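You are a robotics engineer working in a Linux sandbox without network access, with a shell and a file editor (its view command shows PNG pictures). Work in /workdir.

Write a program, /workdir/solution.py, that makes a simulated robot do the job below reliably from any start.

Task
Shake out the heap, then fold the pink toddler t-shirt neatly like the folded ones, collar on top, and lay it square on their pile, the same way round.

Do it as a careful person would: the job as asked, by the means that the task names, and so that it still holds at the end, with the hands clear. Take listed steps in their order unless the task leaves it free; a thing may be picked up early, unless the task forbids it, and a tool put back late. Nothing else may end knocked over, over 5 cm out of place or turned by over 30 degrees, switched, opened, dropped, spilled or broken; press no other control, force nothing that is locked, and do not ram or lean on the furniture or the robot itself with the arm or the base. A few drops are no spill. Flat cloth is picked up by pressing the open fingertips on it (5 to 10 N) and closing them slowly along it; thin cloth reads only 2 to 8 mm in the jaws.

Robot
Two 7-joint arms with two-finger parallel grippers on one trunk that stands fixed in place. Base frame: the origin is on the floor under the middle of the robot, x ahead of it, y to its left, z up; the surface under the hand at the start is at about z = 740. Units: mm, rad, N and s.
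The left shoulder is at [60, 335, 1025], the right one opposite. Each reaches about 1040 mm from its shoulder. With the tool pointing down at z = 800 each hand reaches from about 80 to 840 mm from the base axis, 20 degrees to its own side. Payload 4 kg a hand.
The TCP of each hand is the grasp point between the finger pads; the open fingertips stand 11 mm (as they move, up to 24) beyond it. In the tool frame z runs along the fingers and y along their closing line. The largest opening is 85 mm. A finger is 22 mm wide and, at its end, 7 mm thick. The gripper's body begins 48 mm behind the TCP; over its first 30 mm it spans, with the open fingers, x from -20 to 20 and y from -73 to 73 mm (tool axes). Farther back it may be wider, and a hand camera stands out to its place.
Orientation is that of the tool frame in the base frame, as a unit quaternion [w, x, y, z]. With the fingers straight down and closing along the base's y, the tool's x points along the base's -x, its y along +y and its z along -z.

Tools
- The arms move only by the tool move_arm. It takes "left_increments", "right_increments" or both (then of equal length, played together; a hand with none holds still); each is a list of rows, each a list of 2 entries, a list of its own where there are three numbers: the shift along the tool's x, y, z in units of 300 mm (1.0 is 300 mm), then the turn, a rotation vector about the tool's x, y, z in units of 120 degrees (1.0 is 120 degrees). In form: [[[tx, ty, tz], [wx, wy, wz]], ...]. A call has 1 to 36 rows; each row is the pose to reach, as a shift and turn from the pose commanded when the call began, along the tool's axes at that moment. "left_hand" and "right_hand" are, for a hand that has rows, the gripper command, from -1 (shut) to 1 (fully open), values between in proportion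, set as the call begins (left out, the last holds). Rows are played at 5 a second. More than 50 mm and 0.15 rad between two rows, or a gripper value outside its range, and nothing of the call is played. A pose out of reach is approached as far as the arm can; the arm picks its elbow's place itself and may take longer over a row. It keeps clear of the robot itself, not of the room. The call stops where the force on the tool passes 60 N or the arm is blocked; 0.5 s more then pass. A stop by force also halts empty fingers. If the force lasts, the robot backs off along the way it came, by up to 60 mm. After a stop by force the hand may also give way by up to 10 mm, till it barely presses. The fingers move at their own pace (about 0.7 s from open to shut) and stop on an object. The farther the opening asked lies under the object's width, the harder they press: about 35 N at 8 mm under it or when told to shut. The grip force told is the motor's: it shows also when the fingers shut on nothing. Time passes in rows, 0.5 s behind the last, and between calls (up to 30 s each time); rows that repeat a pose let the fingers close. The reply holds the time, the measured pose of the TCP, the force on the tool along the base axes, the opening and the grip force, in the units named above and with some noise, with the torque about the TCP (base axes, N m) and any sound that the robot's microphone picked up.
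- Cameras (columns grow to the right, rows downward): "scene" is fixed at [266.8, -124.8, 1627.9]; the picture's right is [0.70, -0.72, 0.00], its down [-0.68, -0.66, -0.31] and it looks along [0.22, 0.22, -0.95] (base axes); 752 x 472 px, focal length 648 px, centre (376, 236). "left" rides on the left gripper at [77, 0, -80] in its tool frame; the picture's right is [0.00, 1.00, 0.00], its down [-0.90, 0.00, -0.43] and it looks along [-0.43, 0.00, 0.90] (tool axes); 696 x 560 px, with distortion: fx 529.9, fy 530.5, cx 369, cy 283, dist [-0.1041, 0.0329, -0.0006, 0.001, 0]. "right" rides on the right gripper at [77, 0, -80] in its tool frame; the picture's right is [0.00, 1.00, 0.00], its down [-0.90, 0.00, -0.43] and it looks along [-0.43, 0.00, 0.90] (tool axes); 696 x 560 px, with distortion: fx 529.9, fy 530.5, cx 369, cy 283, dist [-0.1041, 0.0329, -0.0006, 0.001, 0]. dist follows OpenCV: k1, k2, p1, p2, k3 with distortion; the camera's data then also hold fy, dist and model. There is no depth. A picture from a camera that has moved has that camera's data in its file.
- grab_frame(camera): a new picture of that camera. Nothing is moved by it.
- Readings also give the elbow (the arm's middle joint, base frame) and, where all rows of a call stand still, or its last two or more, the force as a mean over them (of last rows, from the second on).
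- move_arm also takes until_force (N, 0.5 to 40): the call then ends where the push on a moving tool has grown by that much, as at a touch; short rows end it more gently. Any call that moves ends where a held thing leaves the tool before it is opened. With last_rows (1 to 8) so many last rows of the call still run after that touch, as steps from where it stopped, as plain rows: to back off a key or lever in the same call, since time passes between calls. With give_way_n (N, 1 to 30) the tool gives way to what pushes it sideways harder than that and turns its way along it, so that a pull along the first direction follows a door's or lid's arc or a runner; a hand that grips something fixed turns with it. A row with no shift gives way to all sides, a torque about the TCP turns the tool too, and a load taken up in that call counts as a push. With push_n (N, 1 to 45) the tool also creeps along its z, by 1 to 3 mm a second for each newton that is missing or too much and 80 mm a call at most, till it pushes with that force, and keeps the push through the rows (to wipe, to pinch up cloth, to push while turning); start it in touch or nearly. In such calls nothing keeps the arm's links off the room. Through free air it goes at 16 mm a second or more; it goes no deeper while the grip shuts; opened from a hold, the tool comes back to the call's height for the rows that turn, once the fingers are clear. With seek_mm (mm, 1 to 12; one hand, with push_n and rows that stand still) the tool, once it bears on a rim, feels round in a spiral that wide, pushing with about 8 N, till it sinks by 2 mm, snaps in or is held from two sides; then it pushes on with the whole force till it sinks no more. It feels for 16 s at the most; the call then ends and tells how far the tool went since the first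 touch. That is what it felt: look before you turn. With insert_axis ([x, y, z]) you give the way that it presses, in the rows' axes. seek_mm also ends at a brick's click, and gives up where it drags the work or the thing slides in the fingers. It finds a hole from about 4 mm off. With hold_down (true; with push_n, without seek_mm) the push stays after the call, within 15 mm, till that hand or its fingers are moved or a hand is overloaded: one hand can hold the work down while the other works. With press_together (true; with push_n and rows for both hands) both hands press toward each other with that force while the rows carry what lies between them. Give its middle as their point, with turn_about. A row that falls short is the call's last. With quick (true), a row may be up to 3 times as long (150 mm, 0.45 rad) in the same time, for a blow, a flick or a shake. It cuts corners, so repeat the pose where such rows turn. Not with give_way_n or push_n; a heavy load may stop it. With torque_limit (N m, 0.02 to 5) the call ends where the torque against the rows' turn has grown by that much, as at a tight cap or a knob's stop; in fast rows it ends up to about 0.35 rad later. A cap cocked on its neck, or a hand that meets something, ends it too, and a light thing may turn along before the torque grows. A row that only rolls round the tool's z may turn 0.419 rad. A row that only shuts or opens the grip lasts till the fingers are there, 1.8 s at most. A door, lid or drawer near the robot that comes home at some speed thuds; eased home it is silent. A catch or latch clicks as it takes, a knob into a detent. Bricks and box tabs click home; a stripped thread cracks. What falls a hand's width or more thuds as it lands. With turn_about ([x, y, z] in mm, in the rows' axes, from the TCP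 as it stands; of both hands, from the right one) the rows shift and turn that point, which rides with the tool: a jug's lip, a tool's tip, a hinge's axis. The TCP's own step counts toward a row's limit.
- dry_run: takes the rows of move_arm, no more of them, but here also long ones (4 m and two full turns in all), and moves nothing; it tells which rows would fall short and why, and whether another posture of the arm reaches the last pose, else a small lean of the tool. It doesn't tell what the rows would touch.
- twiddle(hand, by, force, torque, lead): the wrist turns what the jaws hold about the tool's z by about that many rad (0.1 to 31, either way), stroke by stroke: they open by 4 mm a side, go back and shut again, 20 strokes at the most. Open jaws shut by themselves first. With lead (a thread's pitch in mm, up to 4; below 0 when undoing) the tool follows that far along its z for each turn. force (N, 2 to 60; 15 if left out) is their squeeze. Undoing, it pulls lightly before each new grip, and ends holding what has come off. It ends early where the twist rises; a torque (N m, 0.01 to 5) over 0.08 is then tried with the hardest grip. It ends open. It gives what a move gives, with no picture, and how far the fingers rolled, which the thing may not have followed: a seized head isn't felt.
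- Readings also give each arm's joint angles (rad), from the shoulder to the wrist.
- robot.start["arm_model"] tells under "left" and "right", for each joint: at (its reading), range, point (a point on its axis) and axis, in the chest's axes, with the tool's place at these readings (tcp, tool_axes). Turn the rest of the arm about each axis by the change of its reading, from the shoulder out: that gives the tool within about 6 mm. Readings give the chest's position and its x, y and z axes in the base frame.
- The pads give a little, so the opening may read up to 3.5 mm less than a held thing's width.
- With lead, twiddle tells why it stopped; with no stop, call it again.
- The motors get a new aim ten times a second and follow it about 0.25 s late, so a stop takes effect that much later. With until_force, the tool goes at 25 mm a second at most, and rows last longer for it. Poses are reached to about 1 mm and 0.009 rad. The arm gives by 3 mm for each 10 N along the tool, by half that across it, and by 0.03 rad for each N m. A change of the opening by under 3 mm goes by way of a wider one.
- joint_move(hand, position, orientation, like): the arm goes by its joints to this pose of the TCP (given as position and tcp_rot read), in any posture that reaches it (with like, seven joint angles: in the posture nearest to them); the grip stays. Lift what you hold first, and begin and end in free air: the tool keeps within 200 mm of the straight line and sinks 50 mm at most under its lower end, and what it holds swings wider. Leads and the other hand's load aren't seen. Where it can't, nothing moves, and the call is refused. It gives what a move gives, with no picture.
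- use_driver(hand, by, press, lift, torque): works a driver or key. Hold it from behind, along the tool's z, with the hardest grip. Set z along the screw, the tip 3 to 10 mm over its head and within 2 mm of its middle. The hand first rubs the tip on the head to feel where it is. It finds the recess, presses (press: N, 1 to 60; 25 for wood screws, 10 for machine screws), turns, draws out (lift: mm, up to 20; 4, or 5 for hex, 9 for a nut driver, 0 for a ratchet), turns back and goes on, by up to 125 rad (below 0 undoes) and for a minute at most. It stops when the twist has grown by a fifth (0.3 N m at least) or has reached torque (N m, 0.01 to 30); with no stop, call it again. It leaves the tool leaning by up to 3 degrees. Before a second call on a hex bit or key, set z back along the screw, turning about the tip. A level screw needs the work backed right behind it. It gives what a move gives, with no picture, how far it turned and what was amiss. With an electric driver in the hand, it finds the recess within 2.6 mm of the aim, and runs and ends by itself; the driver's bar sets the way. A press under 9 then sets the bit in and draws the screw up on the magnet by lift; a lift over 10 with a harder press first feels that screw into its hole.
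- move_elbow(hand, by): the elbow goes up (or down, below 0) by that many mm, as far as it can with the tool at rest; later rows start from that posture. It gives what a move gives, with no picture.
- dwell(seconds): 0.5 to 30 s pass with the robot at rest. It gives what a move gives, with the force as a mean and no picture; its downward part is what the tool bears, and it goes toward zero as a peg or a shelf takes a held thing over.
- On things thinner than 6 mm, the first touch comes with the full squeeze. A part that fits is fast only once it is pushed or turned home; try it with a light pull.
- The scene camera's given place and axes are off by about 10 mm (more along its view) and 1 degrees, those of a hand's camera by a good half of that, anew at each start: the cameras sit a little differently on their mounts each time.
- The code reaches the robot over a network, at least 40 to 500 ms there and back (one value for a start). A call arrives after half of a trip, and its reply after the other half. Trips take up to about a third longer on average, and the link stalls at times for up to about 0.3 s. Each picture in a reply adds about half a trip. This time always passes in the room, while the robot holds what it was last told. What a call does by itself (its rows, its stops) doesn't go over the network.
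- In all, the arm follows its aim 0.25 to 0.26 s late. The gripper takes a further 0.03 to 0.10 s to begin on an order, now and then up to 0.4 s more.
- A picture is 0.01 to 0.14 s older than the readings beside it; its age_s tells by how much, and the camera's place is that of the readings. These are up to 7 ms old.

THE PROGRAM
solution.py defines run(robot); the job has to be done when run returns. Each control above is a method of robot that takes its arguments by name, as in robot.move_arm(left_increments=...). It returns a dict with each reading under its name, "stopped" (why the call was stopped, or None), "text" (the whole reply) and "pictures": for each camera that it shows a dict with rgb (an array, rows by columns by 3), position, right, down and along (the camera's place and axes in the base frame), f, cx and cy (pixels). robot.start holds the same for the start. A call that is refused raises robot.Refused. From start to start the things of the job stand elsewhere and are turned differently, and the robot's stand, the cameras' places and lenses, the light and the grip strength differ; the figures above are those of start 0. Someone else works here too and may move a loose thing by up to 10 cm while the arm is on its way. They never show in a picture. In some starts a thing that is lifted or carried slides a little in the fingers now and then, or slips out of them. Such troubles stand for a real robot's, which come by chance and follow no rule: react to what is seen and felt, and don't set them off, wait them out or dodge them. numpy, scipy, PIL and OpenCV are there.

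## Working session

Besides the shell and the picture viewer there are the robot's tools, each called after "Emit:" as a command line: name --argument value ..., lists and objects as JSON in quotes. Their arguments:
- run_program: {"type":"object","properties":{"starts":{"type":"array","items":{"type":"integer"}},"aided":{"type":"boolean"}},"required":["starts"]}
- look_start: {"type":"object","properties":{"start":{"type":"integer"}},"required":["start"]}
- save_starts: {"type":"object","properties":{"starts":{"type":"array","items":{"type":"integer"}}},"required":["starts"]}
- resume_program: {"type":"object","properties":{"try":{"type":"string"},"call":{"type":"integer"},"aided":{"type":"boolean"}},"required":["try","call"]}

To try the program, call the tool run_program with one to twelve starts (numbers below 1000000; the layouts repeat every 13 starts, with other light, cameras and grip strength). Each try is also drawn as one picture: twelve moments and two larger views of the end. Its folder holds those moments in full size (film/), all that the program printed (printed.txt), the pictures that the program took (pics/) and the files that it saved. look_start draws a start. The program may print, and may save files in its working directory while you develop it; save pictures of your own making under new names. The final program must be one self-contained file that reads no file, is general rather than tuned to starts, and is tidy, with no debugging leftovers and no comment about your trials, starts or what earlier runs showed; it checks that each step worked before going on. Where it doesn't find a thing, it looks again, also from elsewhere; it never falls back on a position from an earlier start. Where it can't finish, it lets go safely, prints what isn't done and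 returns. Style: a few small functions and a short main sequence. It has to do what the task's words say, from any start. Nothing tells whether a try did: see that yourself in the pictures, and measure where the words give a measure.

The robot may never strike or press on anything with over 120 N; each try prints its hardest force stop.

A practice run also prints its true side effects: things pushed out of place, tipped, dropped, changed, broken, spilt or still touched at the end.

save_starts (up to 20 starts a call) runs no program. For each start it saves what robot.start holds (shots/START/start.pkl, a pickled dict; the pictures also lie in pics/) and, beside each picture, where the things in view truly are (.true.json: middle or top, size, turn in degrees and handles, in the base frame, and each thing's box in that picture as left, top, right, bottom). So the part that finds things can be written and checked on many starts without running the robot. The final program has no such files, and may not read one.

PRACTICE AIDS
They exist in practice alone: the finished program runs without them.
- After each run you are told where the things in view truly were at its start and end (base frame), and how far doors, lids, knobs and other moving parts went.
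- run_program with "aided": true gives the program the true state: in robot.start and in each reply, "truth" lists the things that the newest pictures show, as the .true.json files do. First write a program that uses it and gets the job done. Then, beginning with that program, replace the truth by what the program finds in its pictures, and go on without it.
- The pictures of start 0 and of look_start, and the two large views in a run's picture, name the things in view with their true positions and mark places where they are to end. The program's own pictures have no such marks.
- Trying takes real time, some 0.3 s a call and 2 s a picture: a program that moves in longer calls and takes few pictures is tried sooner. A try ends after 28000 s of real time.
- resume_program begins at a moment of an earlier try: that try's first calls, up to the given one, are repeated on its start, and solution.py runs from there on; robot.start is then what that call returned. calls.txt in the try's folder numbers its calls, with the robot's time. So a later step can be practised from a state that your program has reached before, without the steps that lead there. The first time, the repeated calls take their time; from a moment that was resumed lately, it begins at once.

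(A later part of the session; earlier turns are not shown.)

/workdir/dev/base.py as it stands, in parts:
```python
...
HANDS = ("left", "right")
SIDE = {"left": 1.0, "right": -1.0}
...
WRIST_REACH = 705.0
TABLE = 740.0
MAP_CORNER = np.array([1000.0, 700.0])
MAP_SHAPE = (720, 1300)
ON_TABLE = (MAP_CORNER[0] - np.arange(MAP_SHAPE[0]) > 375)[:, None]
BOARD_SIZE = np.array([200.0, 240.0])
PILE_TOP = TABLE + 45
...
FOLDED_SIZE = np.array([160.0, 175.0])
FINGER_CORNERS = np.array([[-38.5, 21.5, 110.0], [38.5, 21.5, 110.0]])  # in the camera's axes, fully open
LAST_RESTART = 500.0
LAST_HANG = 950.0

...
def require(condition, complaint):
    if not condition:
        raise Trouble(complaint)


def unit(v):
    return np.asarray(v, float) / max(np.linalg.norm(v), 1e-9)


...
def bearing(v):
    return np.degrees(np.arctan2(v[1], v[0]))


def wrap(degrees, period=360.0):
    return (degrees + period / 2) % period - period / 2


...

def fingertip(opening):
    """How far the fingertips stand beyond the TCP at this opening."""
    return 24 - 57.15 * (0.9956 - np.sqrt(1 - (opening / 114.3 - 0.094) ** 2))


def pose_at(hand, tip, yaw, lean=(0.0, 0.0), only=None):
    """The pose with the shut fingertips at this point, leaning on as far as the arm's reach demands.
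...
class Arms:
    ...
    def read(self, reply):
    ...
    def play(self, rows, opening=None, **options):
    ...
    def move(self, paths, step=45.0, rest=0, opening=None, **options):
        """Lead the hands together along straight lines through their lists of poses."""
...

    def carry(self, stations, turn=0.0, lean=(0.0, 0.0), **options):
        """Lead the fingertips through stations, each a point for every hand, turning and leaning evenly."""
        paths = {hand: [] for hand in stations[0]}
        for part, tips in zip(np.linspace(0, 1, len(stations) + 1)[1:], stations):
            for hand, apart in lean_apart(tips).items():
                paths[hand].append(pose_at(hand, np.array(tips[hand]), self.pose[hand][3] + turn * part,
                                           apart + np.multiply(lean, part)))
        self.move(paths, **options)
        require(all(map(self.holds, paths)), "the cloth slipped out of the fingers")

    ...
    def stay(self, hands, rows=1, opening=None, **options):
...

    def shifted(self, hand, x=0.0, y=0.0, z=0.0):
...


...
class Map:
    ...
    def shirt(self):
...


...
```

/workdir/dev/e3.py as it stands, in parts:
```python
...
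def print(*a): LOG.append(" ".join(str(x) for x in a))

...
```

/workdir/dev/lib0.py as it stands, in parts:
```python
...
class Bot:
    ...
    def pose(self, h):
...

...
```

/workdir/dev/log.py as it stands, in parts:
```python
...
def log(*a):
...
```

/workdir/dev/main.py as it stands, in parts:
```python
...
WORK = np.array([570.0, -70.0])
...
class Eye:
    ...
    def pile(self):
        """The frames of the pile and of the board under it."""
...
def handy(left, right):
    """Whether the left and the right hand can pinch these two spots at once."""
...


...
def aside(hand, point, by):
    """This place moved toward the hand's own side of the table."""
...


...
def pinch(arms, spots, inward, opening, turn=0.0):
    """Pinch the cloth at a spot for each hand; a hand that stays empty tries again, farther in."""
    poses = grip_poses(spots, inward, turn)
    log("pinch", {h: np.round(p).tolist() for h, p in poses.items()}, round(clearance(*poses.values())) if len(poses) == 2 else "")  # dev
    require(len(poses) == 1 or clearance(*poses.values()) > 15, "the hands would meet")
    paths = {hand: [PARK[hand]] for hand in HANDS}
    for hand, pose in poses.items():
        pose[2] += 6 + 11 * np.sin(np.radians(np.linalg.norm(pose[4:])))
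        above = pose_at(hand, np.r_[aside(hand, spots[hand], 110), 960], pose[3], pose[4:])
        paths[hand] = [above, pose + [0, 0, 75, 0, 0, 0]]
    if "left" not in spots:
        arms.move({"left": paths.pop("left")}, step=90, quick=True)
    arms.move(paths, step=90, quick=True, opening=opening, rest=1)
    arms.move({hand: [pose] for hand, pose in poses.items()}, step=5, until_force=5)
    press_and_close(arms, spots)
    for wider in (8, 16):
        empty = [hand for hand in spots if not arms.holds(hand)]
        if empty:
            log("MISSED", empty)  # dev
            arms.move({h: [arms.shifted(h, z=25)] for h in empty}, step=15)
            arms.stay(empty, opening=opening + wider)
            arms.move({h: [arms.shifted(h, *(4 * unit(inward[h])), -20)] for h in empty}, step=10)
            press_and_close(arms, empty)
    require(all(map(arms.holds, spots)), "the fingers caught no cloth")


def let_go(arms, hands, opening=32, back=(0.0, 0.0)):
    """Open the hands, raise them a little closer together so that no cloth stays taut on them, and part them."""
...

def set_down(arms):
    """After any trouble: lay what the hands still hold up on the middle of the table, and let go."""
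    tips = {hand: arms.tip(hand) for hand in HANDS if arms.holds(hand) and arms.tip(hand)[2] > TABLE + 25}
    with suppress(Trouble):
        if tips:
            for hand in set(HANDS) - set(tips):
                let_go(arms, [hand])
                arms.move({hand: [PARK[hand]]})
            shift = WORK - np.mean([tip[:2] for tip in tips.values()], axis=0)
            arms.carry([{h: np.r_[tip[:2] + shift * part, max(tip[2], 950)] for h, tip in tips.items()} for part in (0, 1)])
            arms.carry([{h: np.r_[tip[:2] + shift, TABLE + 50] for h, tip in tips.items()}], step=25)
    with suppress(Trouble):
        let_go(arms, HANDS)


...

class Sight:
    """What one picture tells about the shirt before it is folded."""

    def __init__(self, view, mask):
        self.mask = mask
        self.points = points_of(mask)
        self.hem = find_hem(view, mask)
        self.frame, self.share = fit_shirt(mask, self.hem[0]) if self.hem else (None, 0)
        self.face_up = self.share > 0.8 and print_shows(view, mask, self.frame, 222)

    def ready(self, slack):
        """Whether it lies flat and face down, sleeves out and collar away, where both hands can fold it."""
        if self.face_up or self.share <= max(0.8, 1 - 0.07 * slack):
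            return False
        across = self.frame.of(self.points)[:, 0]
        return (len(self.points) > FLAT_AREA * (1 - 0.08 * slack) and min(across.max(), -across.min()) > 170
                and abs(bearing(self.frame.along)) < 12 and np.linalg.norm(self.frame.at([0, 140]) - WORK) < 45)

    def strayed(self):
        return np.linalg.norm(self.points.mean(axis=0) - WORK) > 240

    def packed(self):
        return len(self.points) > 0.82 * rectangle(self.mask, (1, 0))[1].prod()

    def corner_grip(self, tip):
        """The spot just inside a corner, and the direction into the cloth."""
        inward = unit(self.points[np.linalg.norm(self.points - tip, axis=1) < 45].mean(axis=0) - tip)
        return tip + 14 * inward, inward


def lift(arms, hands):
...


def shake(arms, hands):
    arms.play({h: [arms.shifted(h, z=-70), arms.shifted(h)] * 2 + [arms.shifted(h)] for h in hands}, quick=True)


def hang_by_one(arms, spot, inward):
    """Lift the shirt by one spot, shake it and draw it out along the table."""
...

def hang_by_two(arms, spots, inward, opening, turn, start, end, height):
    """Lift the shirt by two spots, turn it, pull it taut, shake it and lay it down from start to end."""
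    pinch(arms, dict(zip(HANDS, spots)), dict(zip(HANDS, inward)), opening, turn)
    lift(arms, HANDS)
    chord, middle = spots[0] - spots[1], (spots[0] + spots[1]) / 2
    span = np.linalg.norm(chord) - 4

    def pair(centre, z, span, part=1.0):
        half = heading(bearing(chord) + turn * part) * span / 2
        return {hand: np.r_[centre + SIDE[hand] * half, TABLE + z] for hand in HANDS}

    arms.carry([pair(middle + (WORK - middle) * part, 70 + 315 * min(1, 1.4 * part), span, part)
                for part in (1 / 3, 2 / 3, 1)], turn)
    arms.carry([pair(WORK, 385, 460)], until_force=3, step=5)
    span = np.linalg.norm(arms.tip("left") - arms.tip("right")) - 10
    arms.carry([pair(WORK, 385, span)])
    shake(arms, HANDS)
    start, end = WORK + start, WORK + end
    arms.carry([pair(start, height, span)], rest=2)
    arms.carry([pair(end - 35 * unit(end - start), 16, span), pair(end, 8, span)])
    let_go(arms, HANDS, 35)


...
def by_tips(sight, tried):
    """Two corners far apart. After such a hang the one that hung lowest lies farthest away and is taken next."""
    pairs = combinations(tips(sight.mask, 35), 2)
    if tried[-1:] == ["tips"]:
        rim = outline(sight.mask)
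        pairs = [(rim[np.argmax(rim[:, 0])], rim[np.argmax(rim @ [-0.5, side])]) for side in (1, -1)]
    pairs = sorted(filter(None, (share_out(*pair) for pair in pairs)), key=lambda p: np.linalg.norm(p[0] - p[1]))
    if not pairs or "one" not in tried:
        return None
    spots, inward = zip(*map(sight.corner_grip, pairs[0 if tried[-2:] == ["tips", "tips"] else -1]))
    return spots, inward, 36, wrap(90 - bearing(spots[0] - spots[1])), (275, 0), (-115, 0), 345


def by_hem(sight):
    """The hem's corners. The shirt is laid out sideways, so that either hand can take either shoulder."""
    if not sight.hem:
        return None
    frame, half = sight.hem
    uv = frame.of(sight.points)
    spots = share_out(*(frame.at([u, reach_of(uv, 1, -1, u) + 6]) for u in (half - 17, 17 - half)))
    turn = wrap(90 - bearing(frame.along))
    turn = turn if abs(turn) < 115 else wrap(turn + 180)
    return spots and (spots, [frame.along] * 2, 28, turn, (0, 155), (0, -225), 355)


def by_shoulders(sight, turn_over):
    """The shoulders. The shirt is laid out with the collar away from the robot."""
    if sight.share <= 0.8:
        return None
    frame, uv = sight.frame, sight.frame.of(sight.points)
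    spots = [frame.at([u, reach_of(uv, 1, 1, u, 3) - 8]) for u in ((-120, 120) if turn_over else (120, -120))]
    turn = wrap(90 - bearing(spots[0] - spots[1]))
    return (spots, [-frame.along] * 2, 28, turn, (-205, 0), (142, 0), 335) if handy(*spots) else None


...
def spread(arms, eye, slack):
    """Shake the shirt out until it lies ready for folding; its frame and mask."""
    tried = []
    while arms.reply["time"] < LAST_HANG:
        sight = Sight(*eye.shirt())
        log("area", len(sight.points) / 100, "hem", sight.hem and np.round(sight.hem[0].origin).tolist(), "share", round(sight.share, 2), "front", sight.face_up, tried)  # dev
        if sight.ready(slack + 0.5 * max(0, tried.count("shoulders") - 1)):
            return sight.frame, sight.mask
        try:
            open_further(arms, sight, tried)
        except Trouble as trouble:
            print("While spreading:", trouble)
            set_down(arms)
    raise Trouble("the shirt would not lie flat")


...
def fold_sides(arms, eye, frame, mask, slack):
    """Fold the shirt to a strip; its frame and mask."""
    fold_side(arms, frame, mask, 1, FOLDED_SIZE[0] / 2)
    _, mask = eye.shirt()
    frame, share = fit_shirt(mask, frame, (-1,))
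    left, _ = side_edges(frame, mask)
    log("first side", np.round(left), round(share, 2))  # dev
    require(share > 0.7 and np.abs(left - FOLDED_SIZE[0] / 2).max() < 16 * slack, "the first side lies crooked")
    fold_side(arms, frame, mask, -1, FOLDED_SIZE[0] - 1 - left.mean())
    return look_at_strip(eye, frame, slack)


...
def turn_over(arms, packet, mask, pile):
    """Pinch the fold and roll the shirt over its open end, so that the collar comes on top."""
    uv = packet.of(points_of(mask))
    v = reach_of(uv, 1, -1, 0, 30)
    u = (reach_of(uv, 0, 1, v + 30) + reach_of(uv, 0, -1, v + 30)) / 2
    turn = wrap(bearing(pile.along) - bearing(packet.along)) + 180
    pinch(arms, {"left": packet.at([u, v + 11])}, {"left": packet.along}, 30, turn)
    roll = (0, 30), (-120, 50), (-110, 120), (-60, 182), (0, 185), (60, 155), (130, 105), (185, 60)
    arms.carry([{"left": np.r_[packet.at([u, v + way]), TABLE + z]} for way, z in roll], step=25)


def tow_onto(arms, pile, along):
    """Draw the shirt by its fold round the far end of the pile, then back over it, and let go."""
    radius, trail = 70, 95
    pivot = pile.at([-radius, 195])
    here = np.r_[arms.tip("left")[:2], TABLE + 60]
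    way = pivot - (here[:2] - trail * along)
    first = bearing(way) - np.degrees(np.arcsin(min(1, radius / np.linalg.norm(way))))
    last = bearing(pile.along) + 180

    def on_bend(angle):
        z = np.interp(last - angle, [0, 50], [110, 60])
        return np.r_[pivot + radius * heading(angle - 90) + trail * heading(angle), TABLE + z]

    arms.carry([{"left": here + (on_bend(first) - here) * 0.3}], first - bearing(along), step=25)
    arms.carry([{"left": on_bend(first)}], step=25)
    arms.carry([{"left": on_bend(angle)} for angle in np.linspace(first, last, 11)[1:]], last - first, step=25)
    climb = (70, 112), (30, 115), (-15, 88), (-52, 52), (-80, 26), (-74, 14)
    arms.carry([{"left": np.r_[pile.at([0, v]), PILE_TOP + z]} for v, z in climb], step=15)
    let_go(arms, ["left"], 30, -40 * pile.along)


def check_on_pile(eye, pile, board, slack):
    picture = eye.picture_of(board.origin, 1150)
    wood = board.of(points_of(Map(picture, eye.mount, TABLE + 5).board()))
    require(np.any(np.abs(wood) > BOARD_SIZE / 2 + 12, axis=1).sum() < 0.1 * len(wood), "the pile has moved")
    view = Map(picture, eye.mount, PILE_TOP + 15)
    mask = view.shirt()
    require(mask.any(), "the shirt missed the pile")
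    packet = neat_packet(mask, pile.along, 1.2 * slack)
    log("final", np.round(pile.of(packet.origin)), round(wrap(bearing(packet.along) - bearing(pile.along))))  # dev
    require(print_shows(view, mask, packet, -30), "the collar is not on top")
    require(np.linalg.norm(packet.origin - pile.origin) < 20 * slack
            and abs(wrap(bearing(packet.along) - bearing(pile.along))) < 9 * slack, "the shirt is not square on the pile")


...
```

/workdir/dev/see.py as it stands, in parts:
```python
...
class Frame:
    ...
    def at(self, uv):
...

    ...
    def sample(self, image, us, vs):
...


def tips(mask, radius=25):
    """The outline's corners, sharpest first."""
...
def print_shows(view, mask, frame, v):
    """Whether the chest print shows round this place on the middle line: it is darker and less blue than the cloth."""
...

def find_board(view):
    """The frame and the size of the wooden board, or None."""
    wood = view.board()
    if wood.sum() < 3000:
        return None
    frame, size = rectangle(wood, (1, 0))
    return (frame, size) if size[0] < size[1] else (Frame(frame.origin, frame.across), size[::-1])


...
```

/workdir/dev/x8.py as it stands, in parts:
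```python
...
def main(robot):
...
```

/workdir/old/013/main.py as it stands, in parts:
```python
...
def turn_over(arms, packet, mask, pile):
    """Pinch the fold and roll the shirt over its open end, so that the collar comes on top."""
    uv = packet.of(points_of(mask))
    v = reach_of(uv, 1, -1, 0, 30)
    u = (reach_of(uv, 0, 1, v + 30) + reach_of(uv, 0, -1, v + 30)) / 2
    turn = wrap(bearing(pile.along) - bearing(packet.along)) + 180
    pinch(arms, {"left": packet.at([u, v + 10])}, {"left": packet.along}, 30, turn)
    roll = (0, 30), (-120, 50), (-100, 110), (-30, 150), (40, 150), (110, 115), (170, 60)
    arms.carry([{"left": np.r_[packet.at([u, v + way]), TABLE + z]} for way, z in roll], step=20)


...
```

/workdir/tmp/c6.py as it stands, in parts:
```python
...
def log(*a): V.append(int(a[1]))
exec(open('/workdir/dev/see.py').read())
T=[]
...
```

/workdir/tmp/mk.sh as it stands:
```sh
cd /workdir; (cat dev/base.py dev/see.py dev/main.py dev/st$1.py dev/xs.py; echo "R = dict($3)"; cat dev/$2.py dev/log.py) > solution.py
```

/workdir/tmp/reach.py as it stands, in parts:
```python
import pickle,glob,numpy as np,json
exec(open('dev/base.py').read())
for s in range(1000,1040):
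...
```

View /workdir/tmp/a.png

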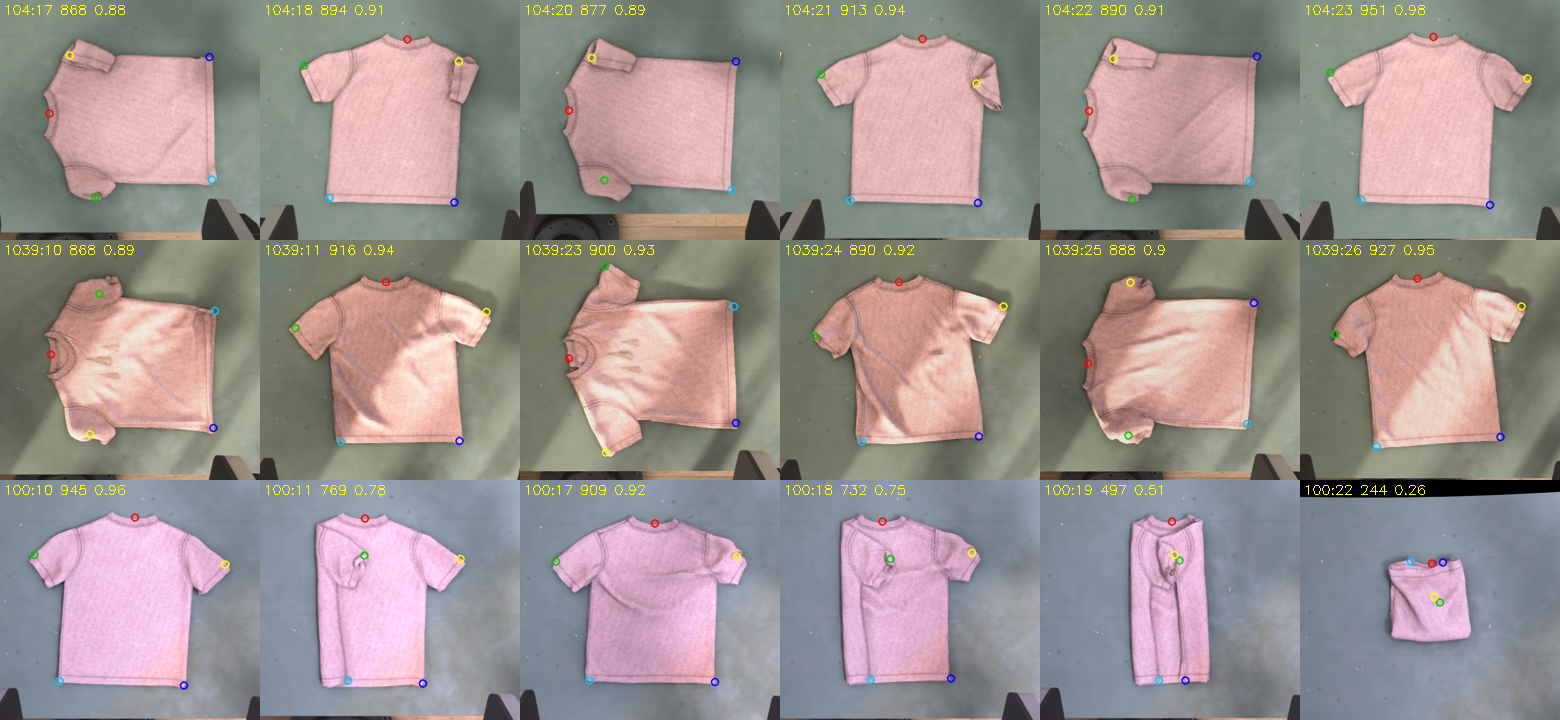

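```bash
cd /workdir; mkdir -p old/029 && cp dev/base.py dev/see.py dev/main.py old/029/; python3 - <<'E'
def sub(path, *pairs):
    s=open(path).read()
    for a,b in pairs:
        assert s.count(a)==1,(a,s.count(a))
        s=s.replace(a,b)
    open(path,'w').write(s)
sub('dev/base.py',
("LAST_RESTART = 500.0\nLAST_HANG = 950.0","LAST_RESTART = 600.0\nLAST_HANG = 1000.0"),
('''    def carry(self, stations, turn=0.0, lean=(0.0, 0.0), **options):
        """Lead the fingertips through stations, each a point for every hand, turning and leaning evenly."""''',
'''    def carry(self, stations, turn=0.0, **options):
        """Lead the fingertips through stations, each a point for every hand, turning evenly.

        A leaning hand stays high enough to open without touching the table."""'''),
('''                paths[hand].append(pose_at(hand, np.array(tips[hand]), self.pose[hand][3] + turn * part,
                                           apart + np.multiply(lean, part)))
''','''                pose = pose_at(hand, np.array(tips[hand]), self.pose[hand][3] + turn * part, apart)
                pose[2] += max(0, TABLE + 6 + 32 * tilt(pose) - tips[hand][2])
                paths[hand].append(pose)
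'''),
('''def fingertip(opening):''','''def tilt(pose):
    return np.sin(np.radians(np.linalg.norm(pose[4:])))


def fingertip(opening):'''))
sub('dev/see.py',
('''def find_board(view):''','''def groove_depth(view, packet):
    """How dark the deepest lengthwise groove is between the print and the collar of a folded shirt."""
    grey = cv2.GaussianBlur(packet.sample(view.grey, (-60, 60), (-10, 50)), (0, 0), 1.2)
    return np.median(cv2.morphologyEx(grey, cv2.MORPH_BLACKHAT, np.ones((1, 21), np.uint8))[:, 15:-15].max(axis=1))


def find_board(view):'''))
sub('dev/main.py',
("pose[2] += 6 + 11 * np.sin(np.radians(np.linalg.norm(pose[4:])))","pose[2] += 6 + 11 * tilt(pose)"),
('''    require(len(poses) == 1 or clearance''','''    require(min(spot[0] for spot in spots.values()) > TABLE_EDGE + 10, "the cloth hangs over the table's edge")
    require(len(poses) == 1 or clearance'''),
('''            arms.move({h: [arms.shifted(h, z=25)] for h in empty}, step=15)
            arms.stay(empty, opening=opening + wider)
            arms.move({h: [arms.shifted(h, *(4 * unit(inward[h])), -20)] for h in empty}, step=10)
''','''            again = {h: arms.shifted(h, *(4 * unit(inward[h])), 5) for h in empty}
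            with suppress(Trouble):
                arms.move({h: [arms.shifted(h, z=25)] for h in empty}, step=15)
            arms.stay(empty, opening=opening + wider)
            arms.move({h: [pose] for h, pose in again.items()}, step=10)
'''),
('''    """After any trouble: lay what the hands still hold up on the middle of the table, and let go."""''',
'''    """After any trouble: lay what the hands still hold on the middle of the table, let go and shake the fingers free."""'''),
('''    with suppress(Trouble):
        let_go(arms, HANDS)
''','''    with suppress(Trouble):
        let_go(arms, HANDS)
    with suppress(Trouble):
        arms.move({h: [np.r_[aside(h, WORK, 130), 1080, 180 * SIDE[h], 0, 0]] for h in HANDS}, opening=85)
        shake(arms, HANDS)
'''),
('''def shake(arms, hands):
    arms.play({h: [arms.shifted(h, z=-70), arms.shifted(h)] * 2 + [arms.shifted(h)] for h in hands}, quick=True)


''',''),
('''def set_down(arms):''','''def shake(arms, hands):
    arms.play({h: [arms.shifted(h, z=-70), arms.shifted(h)] * 2 + [arms.shifted(h)] for h in hands}, quick=True)


def set_down(arms):'''),
("pair(end, 8, span)])","pair(end, 8, span - 4)])"),
('''    spots, inward = zip(*map(sight.corner_grip, pairs[0 if tried[-2:] == ["tips", "tips"] else -1]))
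    return spots, inward, 36, wrap(90 - bearing(spots[0] - spots[1])), (275, 0), (-115, 0), 345
''','''    spots, inward = zip(*map(sight.corner_grip, pairs[0 if tried[-2:] == ["tips", "tips"] else -1]))
    return spots, inward, 36, *TOWARD_ROBOT
'''),
('''    turn = wrap(90 - bearing(frame.along))
    turn = turn if abs(turn) < 115 else wrap(turn + 180)
    return spots and (spots, [frame.along] * 2, 28, turn, (0, 155), (0, -225), 355)
''','''    if not spots:
        return None
    wrists_allow = abs(bearing(spots[0] - spots[1])) < 118
    return spots, [frame.along] * 2, 28, *(SIDEWAYS if wrists_allow else TOWARD_ROBOT)
'''),
('''    turn = wrap(90 - bearing(spots[0] - spots[1]))
    return (spots, [-frame.along] * 2, 28, turn, (-205, 0), (142, 0), 335) if handy(*spots) else None
''','''    return (spots, [-frame.along] * 2, 28, *AWAY_FROM_ROBOT) if handy(*spots) else None
'''),
('''def hang_by_two(arms, spots, inward, opening, turn, start, end, height):
    """Lift the shirt by two spots, turn it, pull it taut, shake it and lay it down from start to end."""
    pinch(arms, dict(zip(HANDS, spots)), dict(zip(HANDS, inward)), opening, turn)
    lift(arms, HANDS)
    chord, middle = spots[0] - spots[1], (spots[0] + spots[1]) / 2
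    span = np.linalg.norm(chord) - 4
''','''def hang_by_two(arms, spots, inward, opening, facing, start, end, height):
    """Lift the shirt by two spots, turn it, pull it taut, shake it and lay it down from start to end."""
    chord, middle = spots[0] - spots[1], (spots[0] + spots[1]) / 2
    turn, span = wrap(facing - bearing(chord)), np.linalg.norm(chord) - 4
    pinch(arms, dict(zip(HANDS, spots)), dict(zip(HANDS, inward)), opening, turn)
    lift(arms, HANDS)
'''),
('''class Sight:''','''# Ways to lay a hanging shirt down: the bearing from the right hand to the left one, where on the work place
# the hands start and end, and how high they start.
TOWARD_ROBOT = 90, (275, 0), (-115, 0), 345
AWAY_FROM_ROBOT = 90, (-205, 0), (142, 0), 335
SIDEWAYS = 0, (0, 155), (0, -225), 355


class Sight:'''),
('''    require(share > 0.7 and np.abs(left - FOLDED_SIZE[0] / 2).max() < 16 * slack, "the first side lies crooked")''',
'''    require(share > 0.7 and np.abs(left - np.linspace(78, 86, len(left))).max() < 14 * slack, "the first side lies crooked")'''),
('''    """Pinch the fold and roll the shirt over its open end, so that the collar comes on top."""''',
'''    """Pinch the fold and roll the shirt over, so that the collar comes on top.

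    The open end stays on the table throughout, which keeps the side folds shut."""'''),
("packet.at([u, v + 11])","packet.at([u, v + 10])"),
("roll = (0, 30), (-120, 50), (-110, 120), (-60, 182), (0, 185), (60, 155), (130, 105), (185, 60)","roll = (0, 30), (-120, 50), (-100, 102), (-30, 130), (40, 130), (110, 103), (170, 60)"),
("for way, z in roll], step=25)","for way, z in roll], step=20)"),
("[0, 50], [110, 60]","[0, 50], [100, 60]"),
("climb = (70, 112), (30, 115), (-15, 88), (-52, 52), (-80, 26), (-74, 14)","climb = (70, 90), (25, 95), (-16, 75), (-48, 46), (-70, 24), (-64, 14)"),
('''def check_on_pile(''','''def pat_flat(arms, pile):
    for v in (-50, -10, 35):
        high, near, low = (pose_at("left", np.r_[pile.at([0, v]), PILE_TOP + z], 180 + bearing(pile.along))
                           for z in (80, 45, -25))
        arms.move({"left": [high, near]}, opening=85)
        arms.move({"left": [low]}, step=8, until_force=4)
        arms.move({"left": [high]})


def check_on_pile('''),
('''    require(print_shows(view, mask, packet, -30), "the collar is not on top")
''','''    log("groove", round(float(groove_depth(view, packet)), 2))  # dev
    require(print_shows(view, mask, packet, -30), "the collar is not on top")
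    require(groove_depth(view, packet) < 0.38 * slack, "the top of the shirt is pleated")
'''),
('''    check_on_pile(eye, pile, board, slack)

''','''    pat_flat(arms, pile)
    check_on_pile(eye, pile, board, slack)

'''),
('''        except Trouble as trouble:
            print("Trouble:", trouble)''','''        except (Trouble, ValueError, IndexError, cv2.error) as trouble:
            log(_tb.format_exc() if not isinstance(trouble, Trouble) else "")  # dev
            print("Trouble:", trouble)'''))
sub('dev/base.py',("TABLE = 740.0\n","TABLE = 740.0\nTABLE_EDGE = 350.0\n"),("np.arange(MAP_SHAPE[0]) > 375","np.arange(MAP_SHAPE[0]) > TABLE_EDGE + 25"))
E
cat dev/fake.py; cat tmp/k2.py | head -40; grep -n "lean=" dev/main.py
```

```text
"""Kinematic stand-in: replays recorded pictures, follows rows with my own IK, reports gaps and reach errors."""
import sys,pickle,os; sys.path.insert(0,'/workdir/dev')
import kin,kin2,numpy as np
from scipy.spatial.transform import Rotation as R
class Fake:
    Refused=RuntimeError
    def __init__(s,start=3,pics=None,quiet=False):
        s.start=pickle.load(open(f'/workdir/shots/{start}/start.pkl','rb')); s.M=s.start['arm_model']; s.pics=pics; s.t=0; s.quiet=quiet
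        s.p={h:np.array(s.start[h+'_position'],float) for h in ('left','right')}
        s.R={h:R.from_quat(np.roll(s.start[h+'_tcp_rot'],-1)) for h in s.p}
        s.q={h:np.array(s.M[h]['at']) for h in s.p}; s.pts={h:kin.fk(s.M[h],s.q[h])[2] for h in s.p}; s.w={h:85 for h in s.p}
    def reply(s):
        r=dict(stopped=None,text='',time=s.t)
        for h in s.p: r.update({h+'_position':s.p[h].copy(),h+'_tcp_rot':np.roll(s.R[h].as_quat(),1),h+'_force':[0,0,6],h+'_gripper_width':s.w[h],h+'_elbow':s.pts[h][3]})
        return r
    def dwell(s,seconds): return s.reply()
    def grab_frame(s,camera): return dict(s.reply(),pictures={camera:s.pics.pop(0) if camera=='left' else {}})
    def move_arm(s,**k):
        H=[h for h in s.p if h+'_increments' in k]; p0=dict(s.p); R0=dict(s.R); gap=1e9; err=0; q7=0; ey=0; low=1e9
        n=len(k[H[0]+'_increments']); assert n<=36
        for i in range(n):
            for h in H:
                t,w=k[h+'_increments'][i]; p=p0[h]+R0[h].apply(np.array(t)*300); r=R0[h]*R.from_rotvec(np.array(w)*120,degrees=True)
                f=3 if k.get('quick') else 1
                assert np.linalg.norm(p-s.p[h])<=50*f and (s.R[h].inv()*r).magnitude()<=.15*f,('row too long',np.linalg.norm(p-s.p[h]),(s.R[h].inv()*r).magnitude())
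                s.p[h],s.R[h]=p,r
                s.q[h],e,a,s.pts[h]=kin.ik(s.M[h],s.q[h],p,r.as_matrix()); err=max(err,e+300*a); q7=max(q7,abs(s.q[h][6])); ey=max(ey,s.pts['left'][:,1].max())
            c=[np.vstack([np.linspace(a,b,12) for L in [[s.pts[h][1],s.pts[h][3],s.pts[h][5],s.p[h]-s.R[h].apply([0,0,100])]] for a,b in zip(L,L[1:])]) for h in s.p]
            gap=min(gap,np.linalg.norm(c[0][:,None]-c[1],axis=2).min()-92)
            if k.get('until_force') and i>=2: break
        for h in H:
            if h+'_hand' in k: s.w[h]=max(4,(k[h+'_hand']+1)*42.5)
        s.t+=n*.2+.6
        if gap<50 or err>3 or q7>2.9 or ey>520:
            f=sys._getframe(1); N=[]
            while f: N.append(f.f_code.co_name); f=f.f_back
            print('  ',[x for x in N if x not in('play','move','call','<module>')][:3],'gap %.0f err %.0f q7 %.1f ey %.0f'%(gap,err,q7,ey),{h:np.round(s.p[h]).tolist() for h in H})
        return dict(s.reply(),stopped='force' if k.get('until_force') else None)
import sys,os; sys.path.insert(0,'/workdir/dev')
from fake import *
import pickle as _pickle
exec(open('/workdir/solution.py').read().split('# ---- development')[0]); log=lambda *a:print('.',*a) if a[0] not in('pinch','span') else None
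os.chdir('/workdir/tmp')
P=lambda s,k:pickle.load(open(f'/workdir/runs/010_start{s}/shot%02d.pkl'%k,'rb'))['pic']
mv=Fake.move_arm
def move_arm(s,**k):
    if k.get('until_force')==15: k.pop('until_force')
    return mv(s,**k)
Fake.move_arm=move_arm
class Seq:
    def __init__(s,pics): s.pics=pics
for s,ks in ((20,(1,2,3,4,5,6,8,11,12,13,14,15,16,17,18,19)),(23,(1,2,3,4,5,6,9,12,13,14,15,16,17,18,19,20))):
    r=Fake(s%13,[P(s,k) for k in ks]); r.start['pictures']['left']=P(s,17)
    def shirt(self,z=TABLE+5):
        v=Map(self.picture_of(SEARCH[0]),self.mount,z); return v,v.shirt()
    Eye.shirt=shirt
    run(r); print(r.t)
```

```bash
cd /workdir && cat dev/base.py dev/see.py dev/main.py dev/log.py > solution.py && python3 -c "import ast;ast.parse(open('solution.py').read())" && wc -l dev/*.py solution.py && cat dev/base.py
```

```text
   311 dev/base.py
    20 dev/e1.py
    31 dev/e2.py
    35 dev/e3.py
   160 dev/e4.py
   228 dev/e5.py
   287 dev/e6.py
   324 dev/e7.py
    38 dev/fake.py
    46 dev/kin.py
    22 dev/kin2.py
   112 dev/lib0.py
    47 dev/log.py
   502 dev/main.py
    13 dev/mont.py
    11 dev/rep.py
   143 dev/see.py
    27 dev/show.py
     5 dev/st102.py
     5 dev/st1029.py
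    28 dev/vis.py
    46 dev/x1.py
    32 dev/x10.py
    29 dev/x2.py
    33 dev/x3.py
    36 dev/x4.py
    36 dev/x5.py
    35 dev/x6.py
    16 dev/x7.py
    37 dev/x8.py
    29 dev/x9.py
    10 dev/xs.py
  1003 solution.py
  3737 total
"""Shake out a t-shirt, fold it and lay it on the pile of folded ones."""
import random
from contextlib import suppress
from itertools import combinations, permutations, product, takewhile

import cv2
import numpy as np
from scipy import ndimage
from scipy.optimize import least_squares
from scipy.spatial.transform import Rotation

HANDS = ("left", "right")
SIDE = {"left": 1.0, "right": -1.0}
SHOULDER = {"left": np.array([60.0, 335.0, 1025.0]), "right": np.array([60.0, -335.0, 1025.0])}
WRIST_TO_TIP = 334.0
WRIST_REACH = 705.0
TABLE = 740.0
TABLE_EDGE = 350.0
MAP_CORNER = np.array([1000.0, 700.0])
MAP_SHAPE = (720, 1300)
ON_TABLE = (MAP_CORNER[0] - np.arange(MAP_SHAPE[0]) > TABLE_EDGE + 25)[:, None]
BOARD_SIZE = np.array([200.0, 240.0])
PILE_TOP = TABLE + 45
LENGTH = 346.0
FLAT_AREA = 98000.0
FOLDED_SIZE = np.array([160.0, 175.0])
FINGER_CORNERS = np.array([[-38.5, 21.5, 110.0], [38.5, 21.5, 110.0]])  # in the camera's axes, fully open
LAST_RESTART = 600.0
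LAST_HANG = 1000.0


class Trouble(Exception):
    """A step did not work."""


def require(condition, complaint):
    if not condition:
        raise Trouble(complaint)


def unit(v):
    return np.asarray(v, float) / max(np.linalg.norm(v), 1e-9)


def heading(degrees):
    return np.array([np.cos(np.radians(degrees)), np.sin(np.radians(degrees))])


def bearing(v):
    return np.degrees(np.arctan2(v[1], v[0]))


def wrap(degrees, period=360.0):
    return (degrees + period / 2) % period - period / 2


def normal(v):
    return np.array([-v[1], v[0]])


# ---------------------------------------------------------------- arms
# A pose is [x, y, z, yaw, lean toward x, lean toward y] in mm and degrees.

def tool_axes(pose):
    lean = Rotation.from_rotvec([pose[5], -pose[4], 0], degrees=True)
    return (lean * Rotation.from_euler("z", pose[3], degrees=True)).as_matrix() @ np.diag([-1.0, 1.0, -1.0])


def tilt(pose):
    return np.sin(np.radians(np.linalg.norm(pose[4:])))


def fingertip(opening):
    """How far the fingertips stand beyond the TCP at this opening."""
    return 24 - 57.15 * (0.9956 - np.sqrt(1 - (opening / 114.3 - 0.094) ** 2))


def pose_at(hand, tip, yaw, lean=(0.0, 0.0), only=None):
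    """The pose with the shut fingertips at this point, leaning on as far as the arm's reach demands.

    With only, it leans along that line for as long as that helps."""
    pose = np.array([*tip, yaw, *lean], float)
    while True:
        away = tip - WRIST_TO_TIP * tool_axes(pose)[:, 2] - SHOULDER[hand]
        if np.linalg.norm(away) <= WRIST_REACH:
            pose[:3] -= fingertip(0) * tool_axes(pose)[:, 2]
            return pose
        require(np.linalg.norm(pose[4:]) < 70, "a place is out of reach")
        away = unit(away[:2])
        pose[4:] += 0.5 * (only * np.sign(only @ away) if only is not None and abs(only @ away) > 0.45 else away)


def lean_apart(tips):
    """The leans that keep the wrists of two hands apart when their fingertips are at these points."""
    gap = tips["left"][1] - tips["right"][1] if len(tips) == 2 else np.inf
    lean = np.degrees(np.arcsin(np.clip((170 - gap) / 2 / WRIST_TO_TIP, 0, 0.6)))
    return {hand: np.array([0, -SIDE[hand] * lean]) for hand in tips}


class Arms:
    """Moves both hands through poses in the base frame."""

    def __init__(self, robot):
        self.robot = robot
        self.pose = {hand: np.array([0, 0, 0, SIDE[hand] * 150.0, 0, 0]) for hand in HANDS}
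        self.read(robot.start)

    def read(self, reply):
        self.reply = reply
        for hand in HANDS:
            w, x, y, z = reply[hand + "_tcp_rot"]
            axes = Rotation.from_quat([x, y, z, w]).as_matrix()
            pose = self.pose[hand]
            pose[:3] = reply[hand + "_position"]
            if Rotation.from_matrix(axes.T @ tool_axes(pose)).magnitude() > 0.03:
                pose[4:] = unit(axes[:2, 2]) * np.degrees(np.arccos(np.clip(-axes[2, 2], -1, 1)))
                upright = Rotation.from_rotvec([-pose[5], pose[4], 0], degrees=True).apply(-axes[:, 0])
                pose[3] += wrap(bearing(upright) - pose[3])

    def holds(self, hand):
        return 0.7 < self.reply[hand + "_gripper_width"] < 16

    def play(self, rows, opening=None, **options):
        count = max(len(r) for r in rows.values())
        for first in range(0, count, 36):
            arguments = dict(options)
            goal = {}
            for hand, poses in rows.items():
                poses = (poses + poses[-1:] * count)[first:min(first + 36, count)]
                here, axes = self.pose[hand][:3], tool_axes(self.pose[hand])
                arguments[hand + "_increments"] = [
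                    [((p[:3] - here) @ axes / 300).tolist(),
                     (Rotation.from_matrix(axes.T @ tool_axes(p)).as_rotvec(degrees=True) / 120).tolist()]
                    for p in poses]
                if opening is not None:
                    arguments[hand + "_hand"] = opening / 42.5 - 1
                goal[hand] = poses[-1]
            try:
                reply = self.robot.move_arm(**arguments)
            except self.robot.Refused as refusal:
                raise Trouble(f"a move was refused: {refusal}") from refusal
            if options.get("quick") and any(np.linalg.norm(reply[h + "_position"] - goal[h][:3]) > 3 for h in goal):
                reply = dict(self.robot.dwell(seconds=0.7), stopped=reply["stopped"])
            self.pose.update({hand: pose.copy() for hand, pose in goal.items()})
            self.read(reply)
            if reply["stopped"]:
                return require("until_force" in options, reply["stopped"])

    def move(self, paths, step=45.0, rest=0, opening=None, **options):
        """Lead the hands together along straight lines through their lists of poses."""
        turn = 16.0 if options.get("quick") else 7.5
        rows = {hand: [self.pose[hand].copy()] for hand in paths}
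        for leg in range(max(len(p) for p in paths.values())):
            change = {h: np.array(p[min(leg, len(p) - 1)], float) - rows[h][-1] for h, p in paths.items()}
            count = int(max(max(np.linalg.norm(c[:3]) / step, np.linalg.norm(c[3:]) / turn)
                            for c in change.values())) + 1
            for hand, c in change.items():
                start = rows[hand][-1]
                rows[hand] += [start + c * k / count for k in range(1, count + 1)]
        self.play({h: r[1:] + r[-1:] * rest for h, r in rows.items()}, opening, **options)

    def carry(self, stations, turn=0.0, **options):
        """Lead the fingertips through stations, each a point for every hand, turning evenly.

        A leaning hand stays high enough to open without touching the table."""
        paths = {hand: [] for hand in stations[0]}
        for part, tips in zip(np.linspace(0, 1, len(stations) + 1)[1:], stations):
            for hand, apart in lean_apart(tips).items():
                pose = pose_at(hand, np.array(tips[hand]), self.pose[hand][3] + turn * part, apart)
                pose[2] += max(0, TABLE + 6 + 32 * tilt(pose) - tips[hand][2])
                paths[hand].append(pose)
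        self.move(paths, **options)
        require(all(map(self.holds, paths)), "the cloth slipped out of the fingers")

    def tip(self, hand):
        return self.pose[hand][:3] + fingertip(0) * tool_axes(self.pose[hand])[:, 2]

    def stay(self, hands, rows=1, opening=None, **options):
        self.play({hand: [self.pose[hand].copy()] * rows for hand in hands}, opening, **options)

    def shifted(self, hand, x=0.0, y=0.0, z=0.0):
        return self.pose[hand] + [x, y, z, 0, 0, 0]


# ---------------------------------------------------------------- camera
# A map is a view from straight above at 1 mm a pixel; its rows run along -x, its columns along -y.

def to_base(rows_columns):
    return MAP_CORNER - rows_columns


def points_of(mask):
    return to_base(np.argwhere(mask))


def outline(mask):
    contours, _ = cv2.findContours(mask.astype(np.uint8), cv2.RETR_EXTERNAL, cv2.CHAIN_APPROX_NONE)
    return to_base(max(contours, key=len)[:, 0, ::-1])


def largest_patch(mask):
    labels, count = ndimage.label(mask)
    return labels == 1 + np.argmax(np.bincount(labels.ravel())[1:]) if count else mask


def disc(radius):
    return cv2.getStructuringElement(cv2.MORPH_ELLIPSE, (2 * radius + 1, 2 * radius + 1))


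def opened(mask, radius):
    return cv2.morphologyEx(mask.astype(np.uint8), cv2.MORPH_OPEN, disc(radius)) > 0


def camera_of(picture, mount):
    """Place, axes and lens of a hand camera; mount is its shift, turn and focal error."""
    axes = np.array([picture["right"], picture["down"], picture["along"]], float).T
    zoom = 1 + mount[6]
    lens = np.array([[picture["f"] * zoom, 0, picture["cx"]], [0, picture["fy"] * zoom, picture["cy"]], [0, 0, 1]])
    return picture["position"] + axes @ mount[:3], axes @ Rotation.from_rotvec(mount[3:6]).as_matrix(), lens


def project(picture, mount, points):
    place, axes, lens = camera_of(picture, mount)
    k1, k2, p1, p2, k3 = picture["dist"]
    local = (points - place) @ axes
    x, y = (np.clip(local[..., i] / np.maximum(local[..., 2], 1), -1.2, 1.2) for i in (0, 1))
    r = x * x + y * y
    radial = 1 + r * (k1 + r * (k2 + r * k3))
    return np.stack([lens[0, 0] * (x * radial + 2 * p1 * x * y + p2 * (r + 2 * x * x)) + lens[0, 2],
                     lens[1, 1] * (y * radial + p1 * (r + 2 * y * y) + 2 * p2 * x * y) + lens[1, 2]], -1)


def rays(picture, mount, pixels):
    place, axes, lens = camera_of(picture, mount)
    flat = cv2.undistortPoints(pixels.reshape(-1, 1, 2).astype(float), lens, np.array(picture["dist"], float))[:, 0]
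    return place, np.c_[flat, np.ones(len(flat))] @ axes.T


def behind_fingers(picture, mount, pixels):
    axes = np.array([picture["right"], picture["down"], picture["along"]], float)
    left, right = project(picture, mount, picture["position"] + FINGER_CORNERS @ axes)
    column, row = pixels[..., 0], pixels[..., 1]
    return (row > min(left[1], right[1])) & ((column < left[0]) | (column > right[0]))


class Map:
    """One picture laid out on a level plane, with its colours measured against the table's."""

    def __init__(self, picture, mount, z):
        grid = np.dstack([to_base(np.dstack(np.indices(MAP_SHAPE))), np.full(MAP_SHAPE, z)])
        self.pixels = project(picture, mount, grid).astype(np.float32)
        self.rgb = cv2.remap(picture["rgb"], self.pixels, None, cv2.INTER_CUBIC)
        size = np.array(picture["rgb"].shape[1::-1])
        self.seen = np.all((self.pixels > 2) & (self.pixels < size - 3), axis=2)
        self.seen &= ~behind_fingers(picture, mount, self.pixels)
        light = np.log(cv2.GaussianBlur(self.rgb, (0, 0), 1.2).astype(np.float32) + 4)
        red, blue = light[..., 0] - light[..., 1], light[..., 2] - light[..., 1]
        table = self.seen & (red < np.median(red[self.seen]) + 0.02)
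        self.red, self.blue = red - np.median(red[table]), blue - np.median(blue[table])
        self.pink = self.red + self.blue  # stays the same in warm and in cold light
        self.grey = np.log(self.rgb.mean(axis=2, dtype=np.float32) + 4)

    def board(self):
        brown = (self.red - self.blue > 0.25) & (self.red > 0.11)
        glaring = (self.rgb[..., 0] > 245) & (self.blue < -0.05)
        wood = opened(self.seen & ON_TABLE & (brown | glaring) & (self.pink < 0.2), 2)
        return wood & largest_patch(cv2.dilate(wood.astype(np.uint8), disc(12)) > 0)

    def shirt(self):
        glaring = (self.rgb[..., 0] > 200) & (self.pink > 0.14) & (self.blue > -0.03)
        pink = self.seen & ((self.pink > 0.21) & (self.red > 0.17) | glaring)
        pink = cv2.morphologyEx(opened(pink, 2).astype(np.uint8), cv2.MORPH_CLOSE, disc(2)) > 0
        return ndimage.binary_fill_holes(largest_patch(pink))


def features(picture):
    view = Map(picture, np.zeros(7), TABLE + 20)
    relief = np.clip(128 + 600 * (view.grey - cv2.GaussianBlur(view.grey, (0, 0), 15)), 0, 255).astype(np.uint8)
    usable = cv2.erode((view.seen & (view.rgb.max(axis=2) > 45)).astype(np.uint8), disc(7))
    keys, descriptors = cv2.SIFT_create(1500, contrastThreshold=0.02).detectAndCompute(relief, usable)
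    spots = np.array([k.pt[::-1] for k in keys])
    return spots, descriptors, project(picture, np.zeros(7), np.c_[to_base(spots), np.full(len(spots), TABLE + 20)])


def match(first, second):
    near = (np.linalg.norm(first[0][:, None] - second[0], axis=2) < 60).astype(np.uint8)
    pairs = np.array([(m[0].queryIdx, m[0].trainIdx) for m in cv2.BFMatcher().knnMatch(first[1], second[1], 2, near)
                      if len(m) == 2 and m[0].distance < 0.6 * m[1].distance], int).reshape(-1, 2)
    return first[2][pairs[:, 0]], second[2][pairs[:, 1]]


def calibrate(pictures):
    """The camera's mounting error that makes the rays to the same spots meet."""
    found = [features(p) for p in pictures]
    links = [(pictures[i], pictures[j], *match(found[i], found[j])) for i in range(len(found)) for j in range(i)]
    spread = np.array([6, 6, 6, 0.012, 0.012, 0.012, 0.01])

    def gaps(mount):
        result = [np.zeros(0)]
        for one, other, pixels, other_pixels in links:
            if len(pixels) > 3:
                (a, along_a), (b, along_b) = rays(one, mount, pixels), rays(other, mount, other_pixels)
                across = np.cross(along_a, along_b)
                result.append(across @ (a - b) / (np.linalg.norm(across, axis=1) + 1e-9))
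        return np.concatenate(result)

    mount = np.zeros(7)
    for scale in (5, 1, 0.4):
        mount = least_squares(lambda m: np.r_[gaps(m), 0.4 * m / spread], mount,
                              loss="cauchy", f_scale=scale, x_scale=spread).x
    return mount
```

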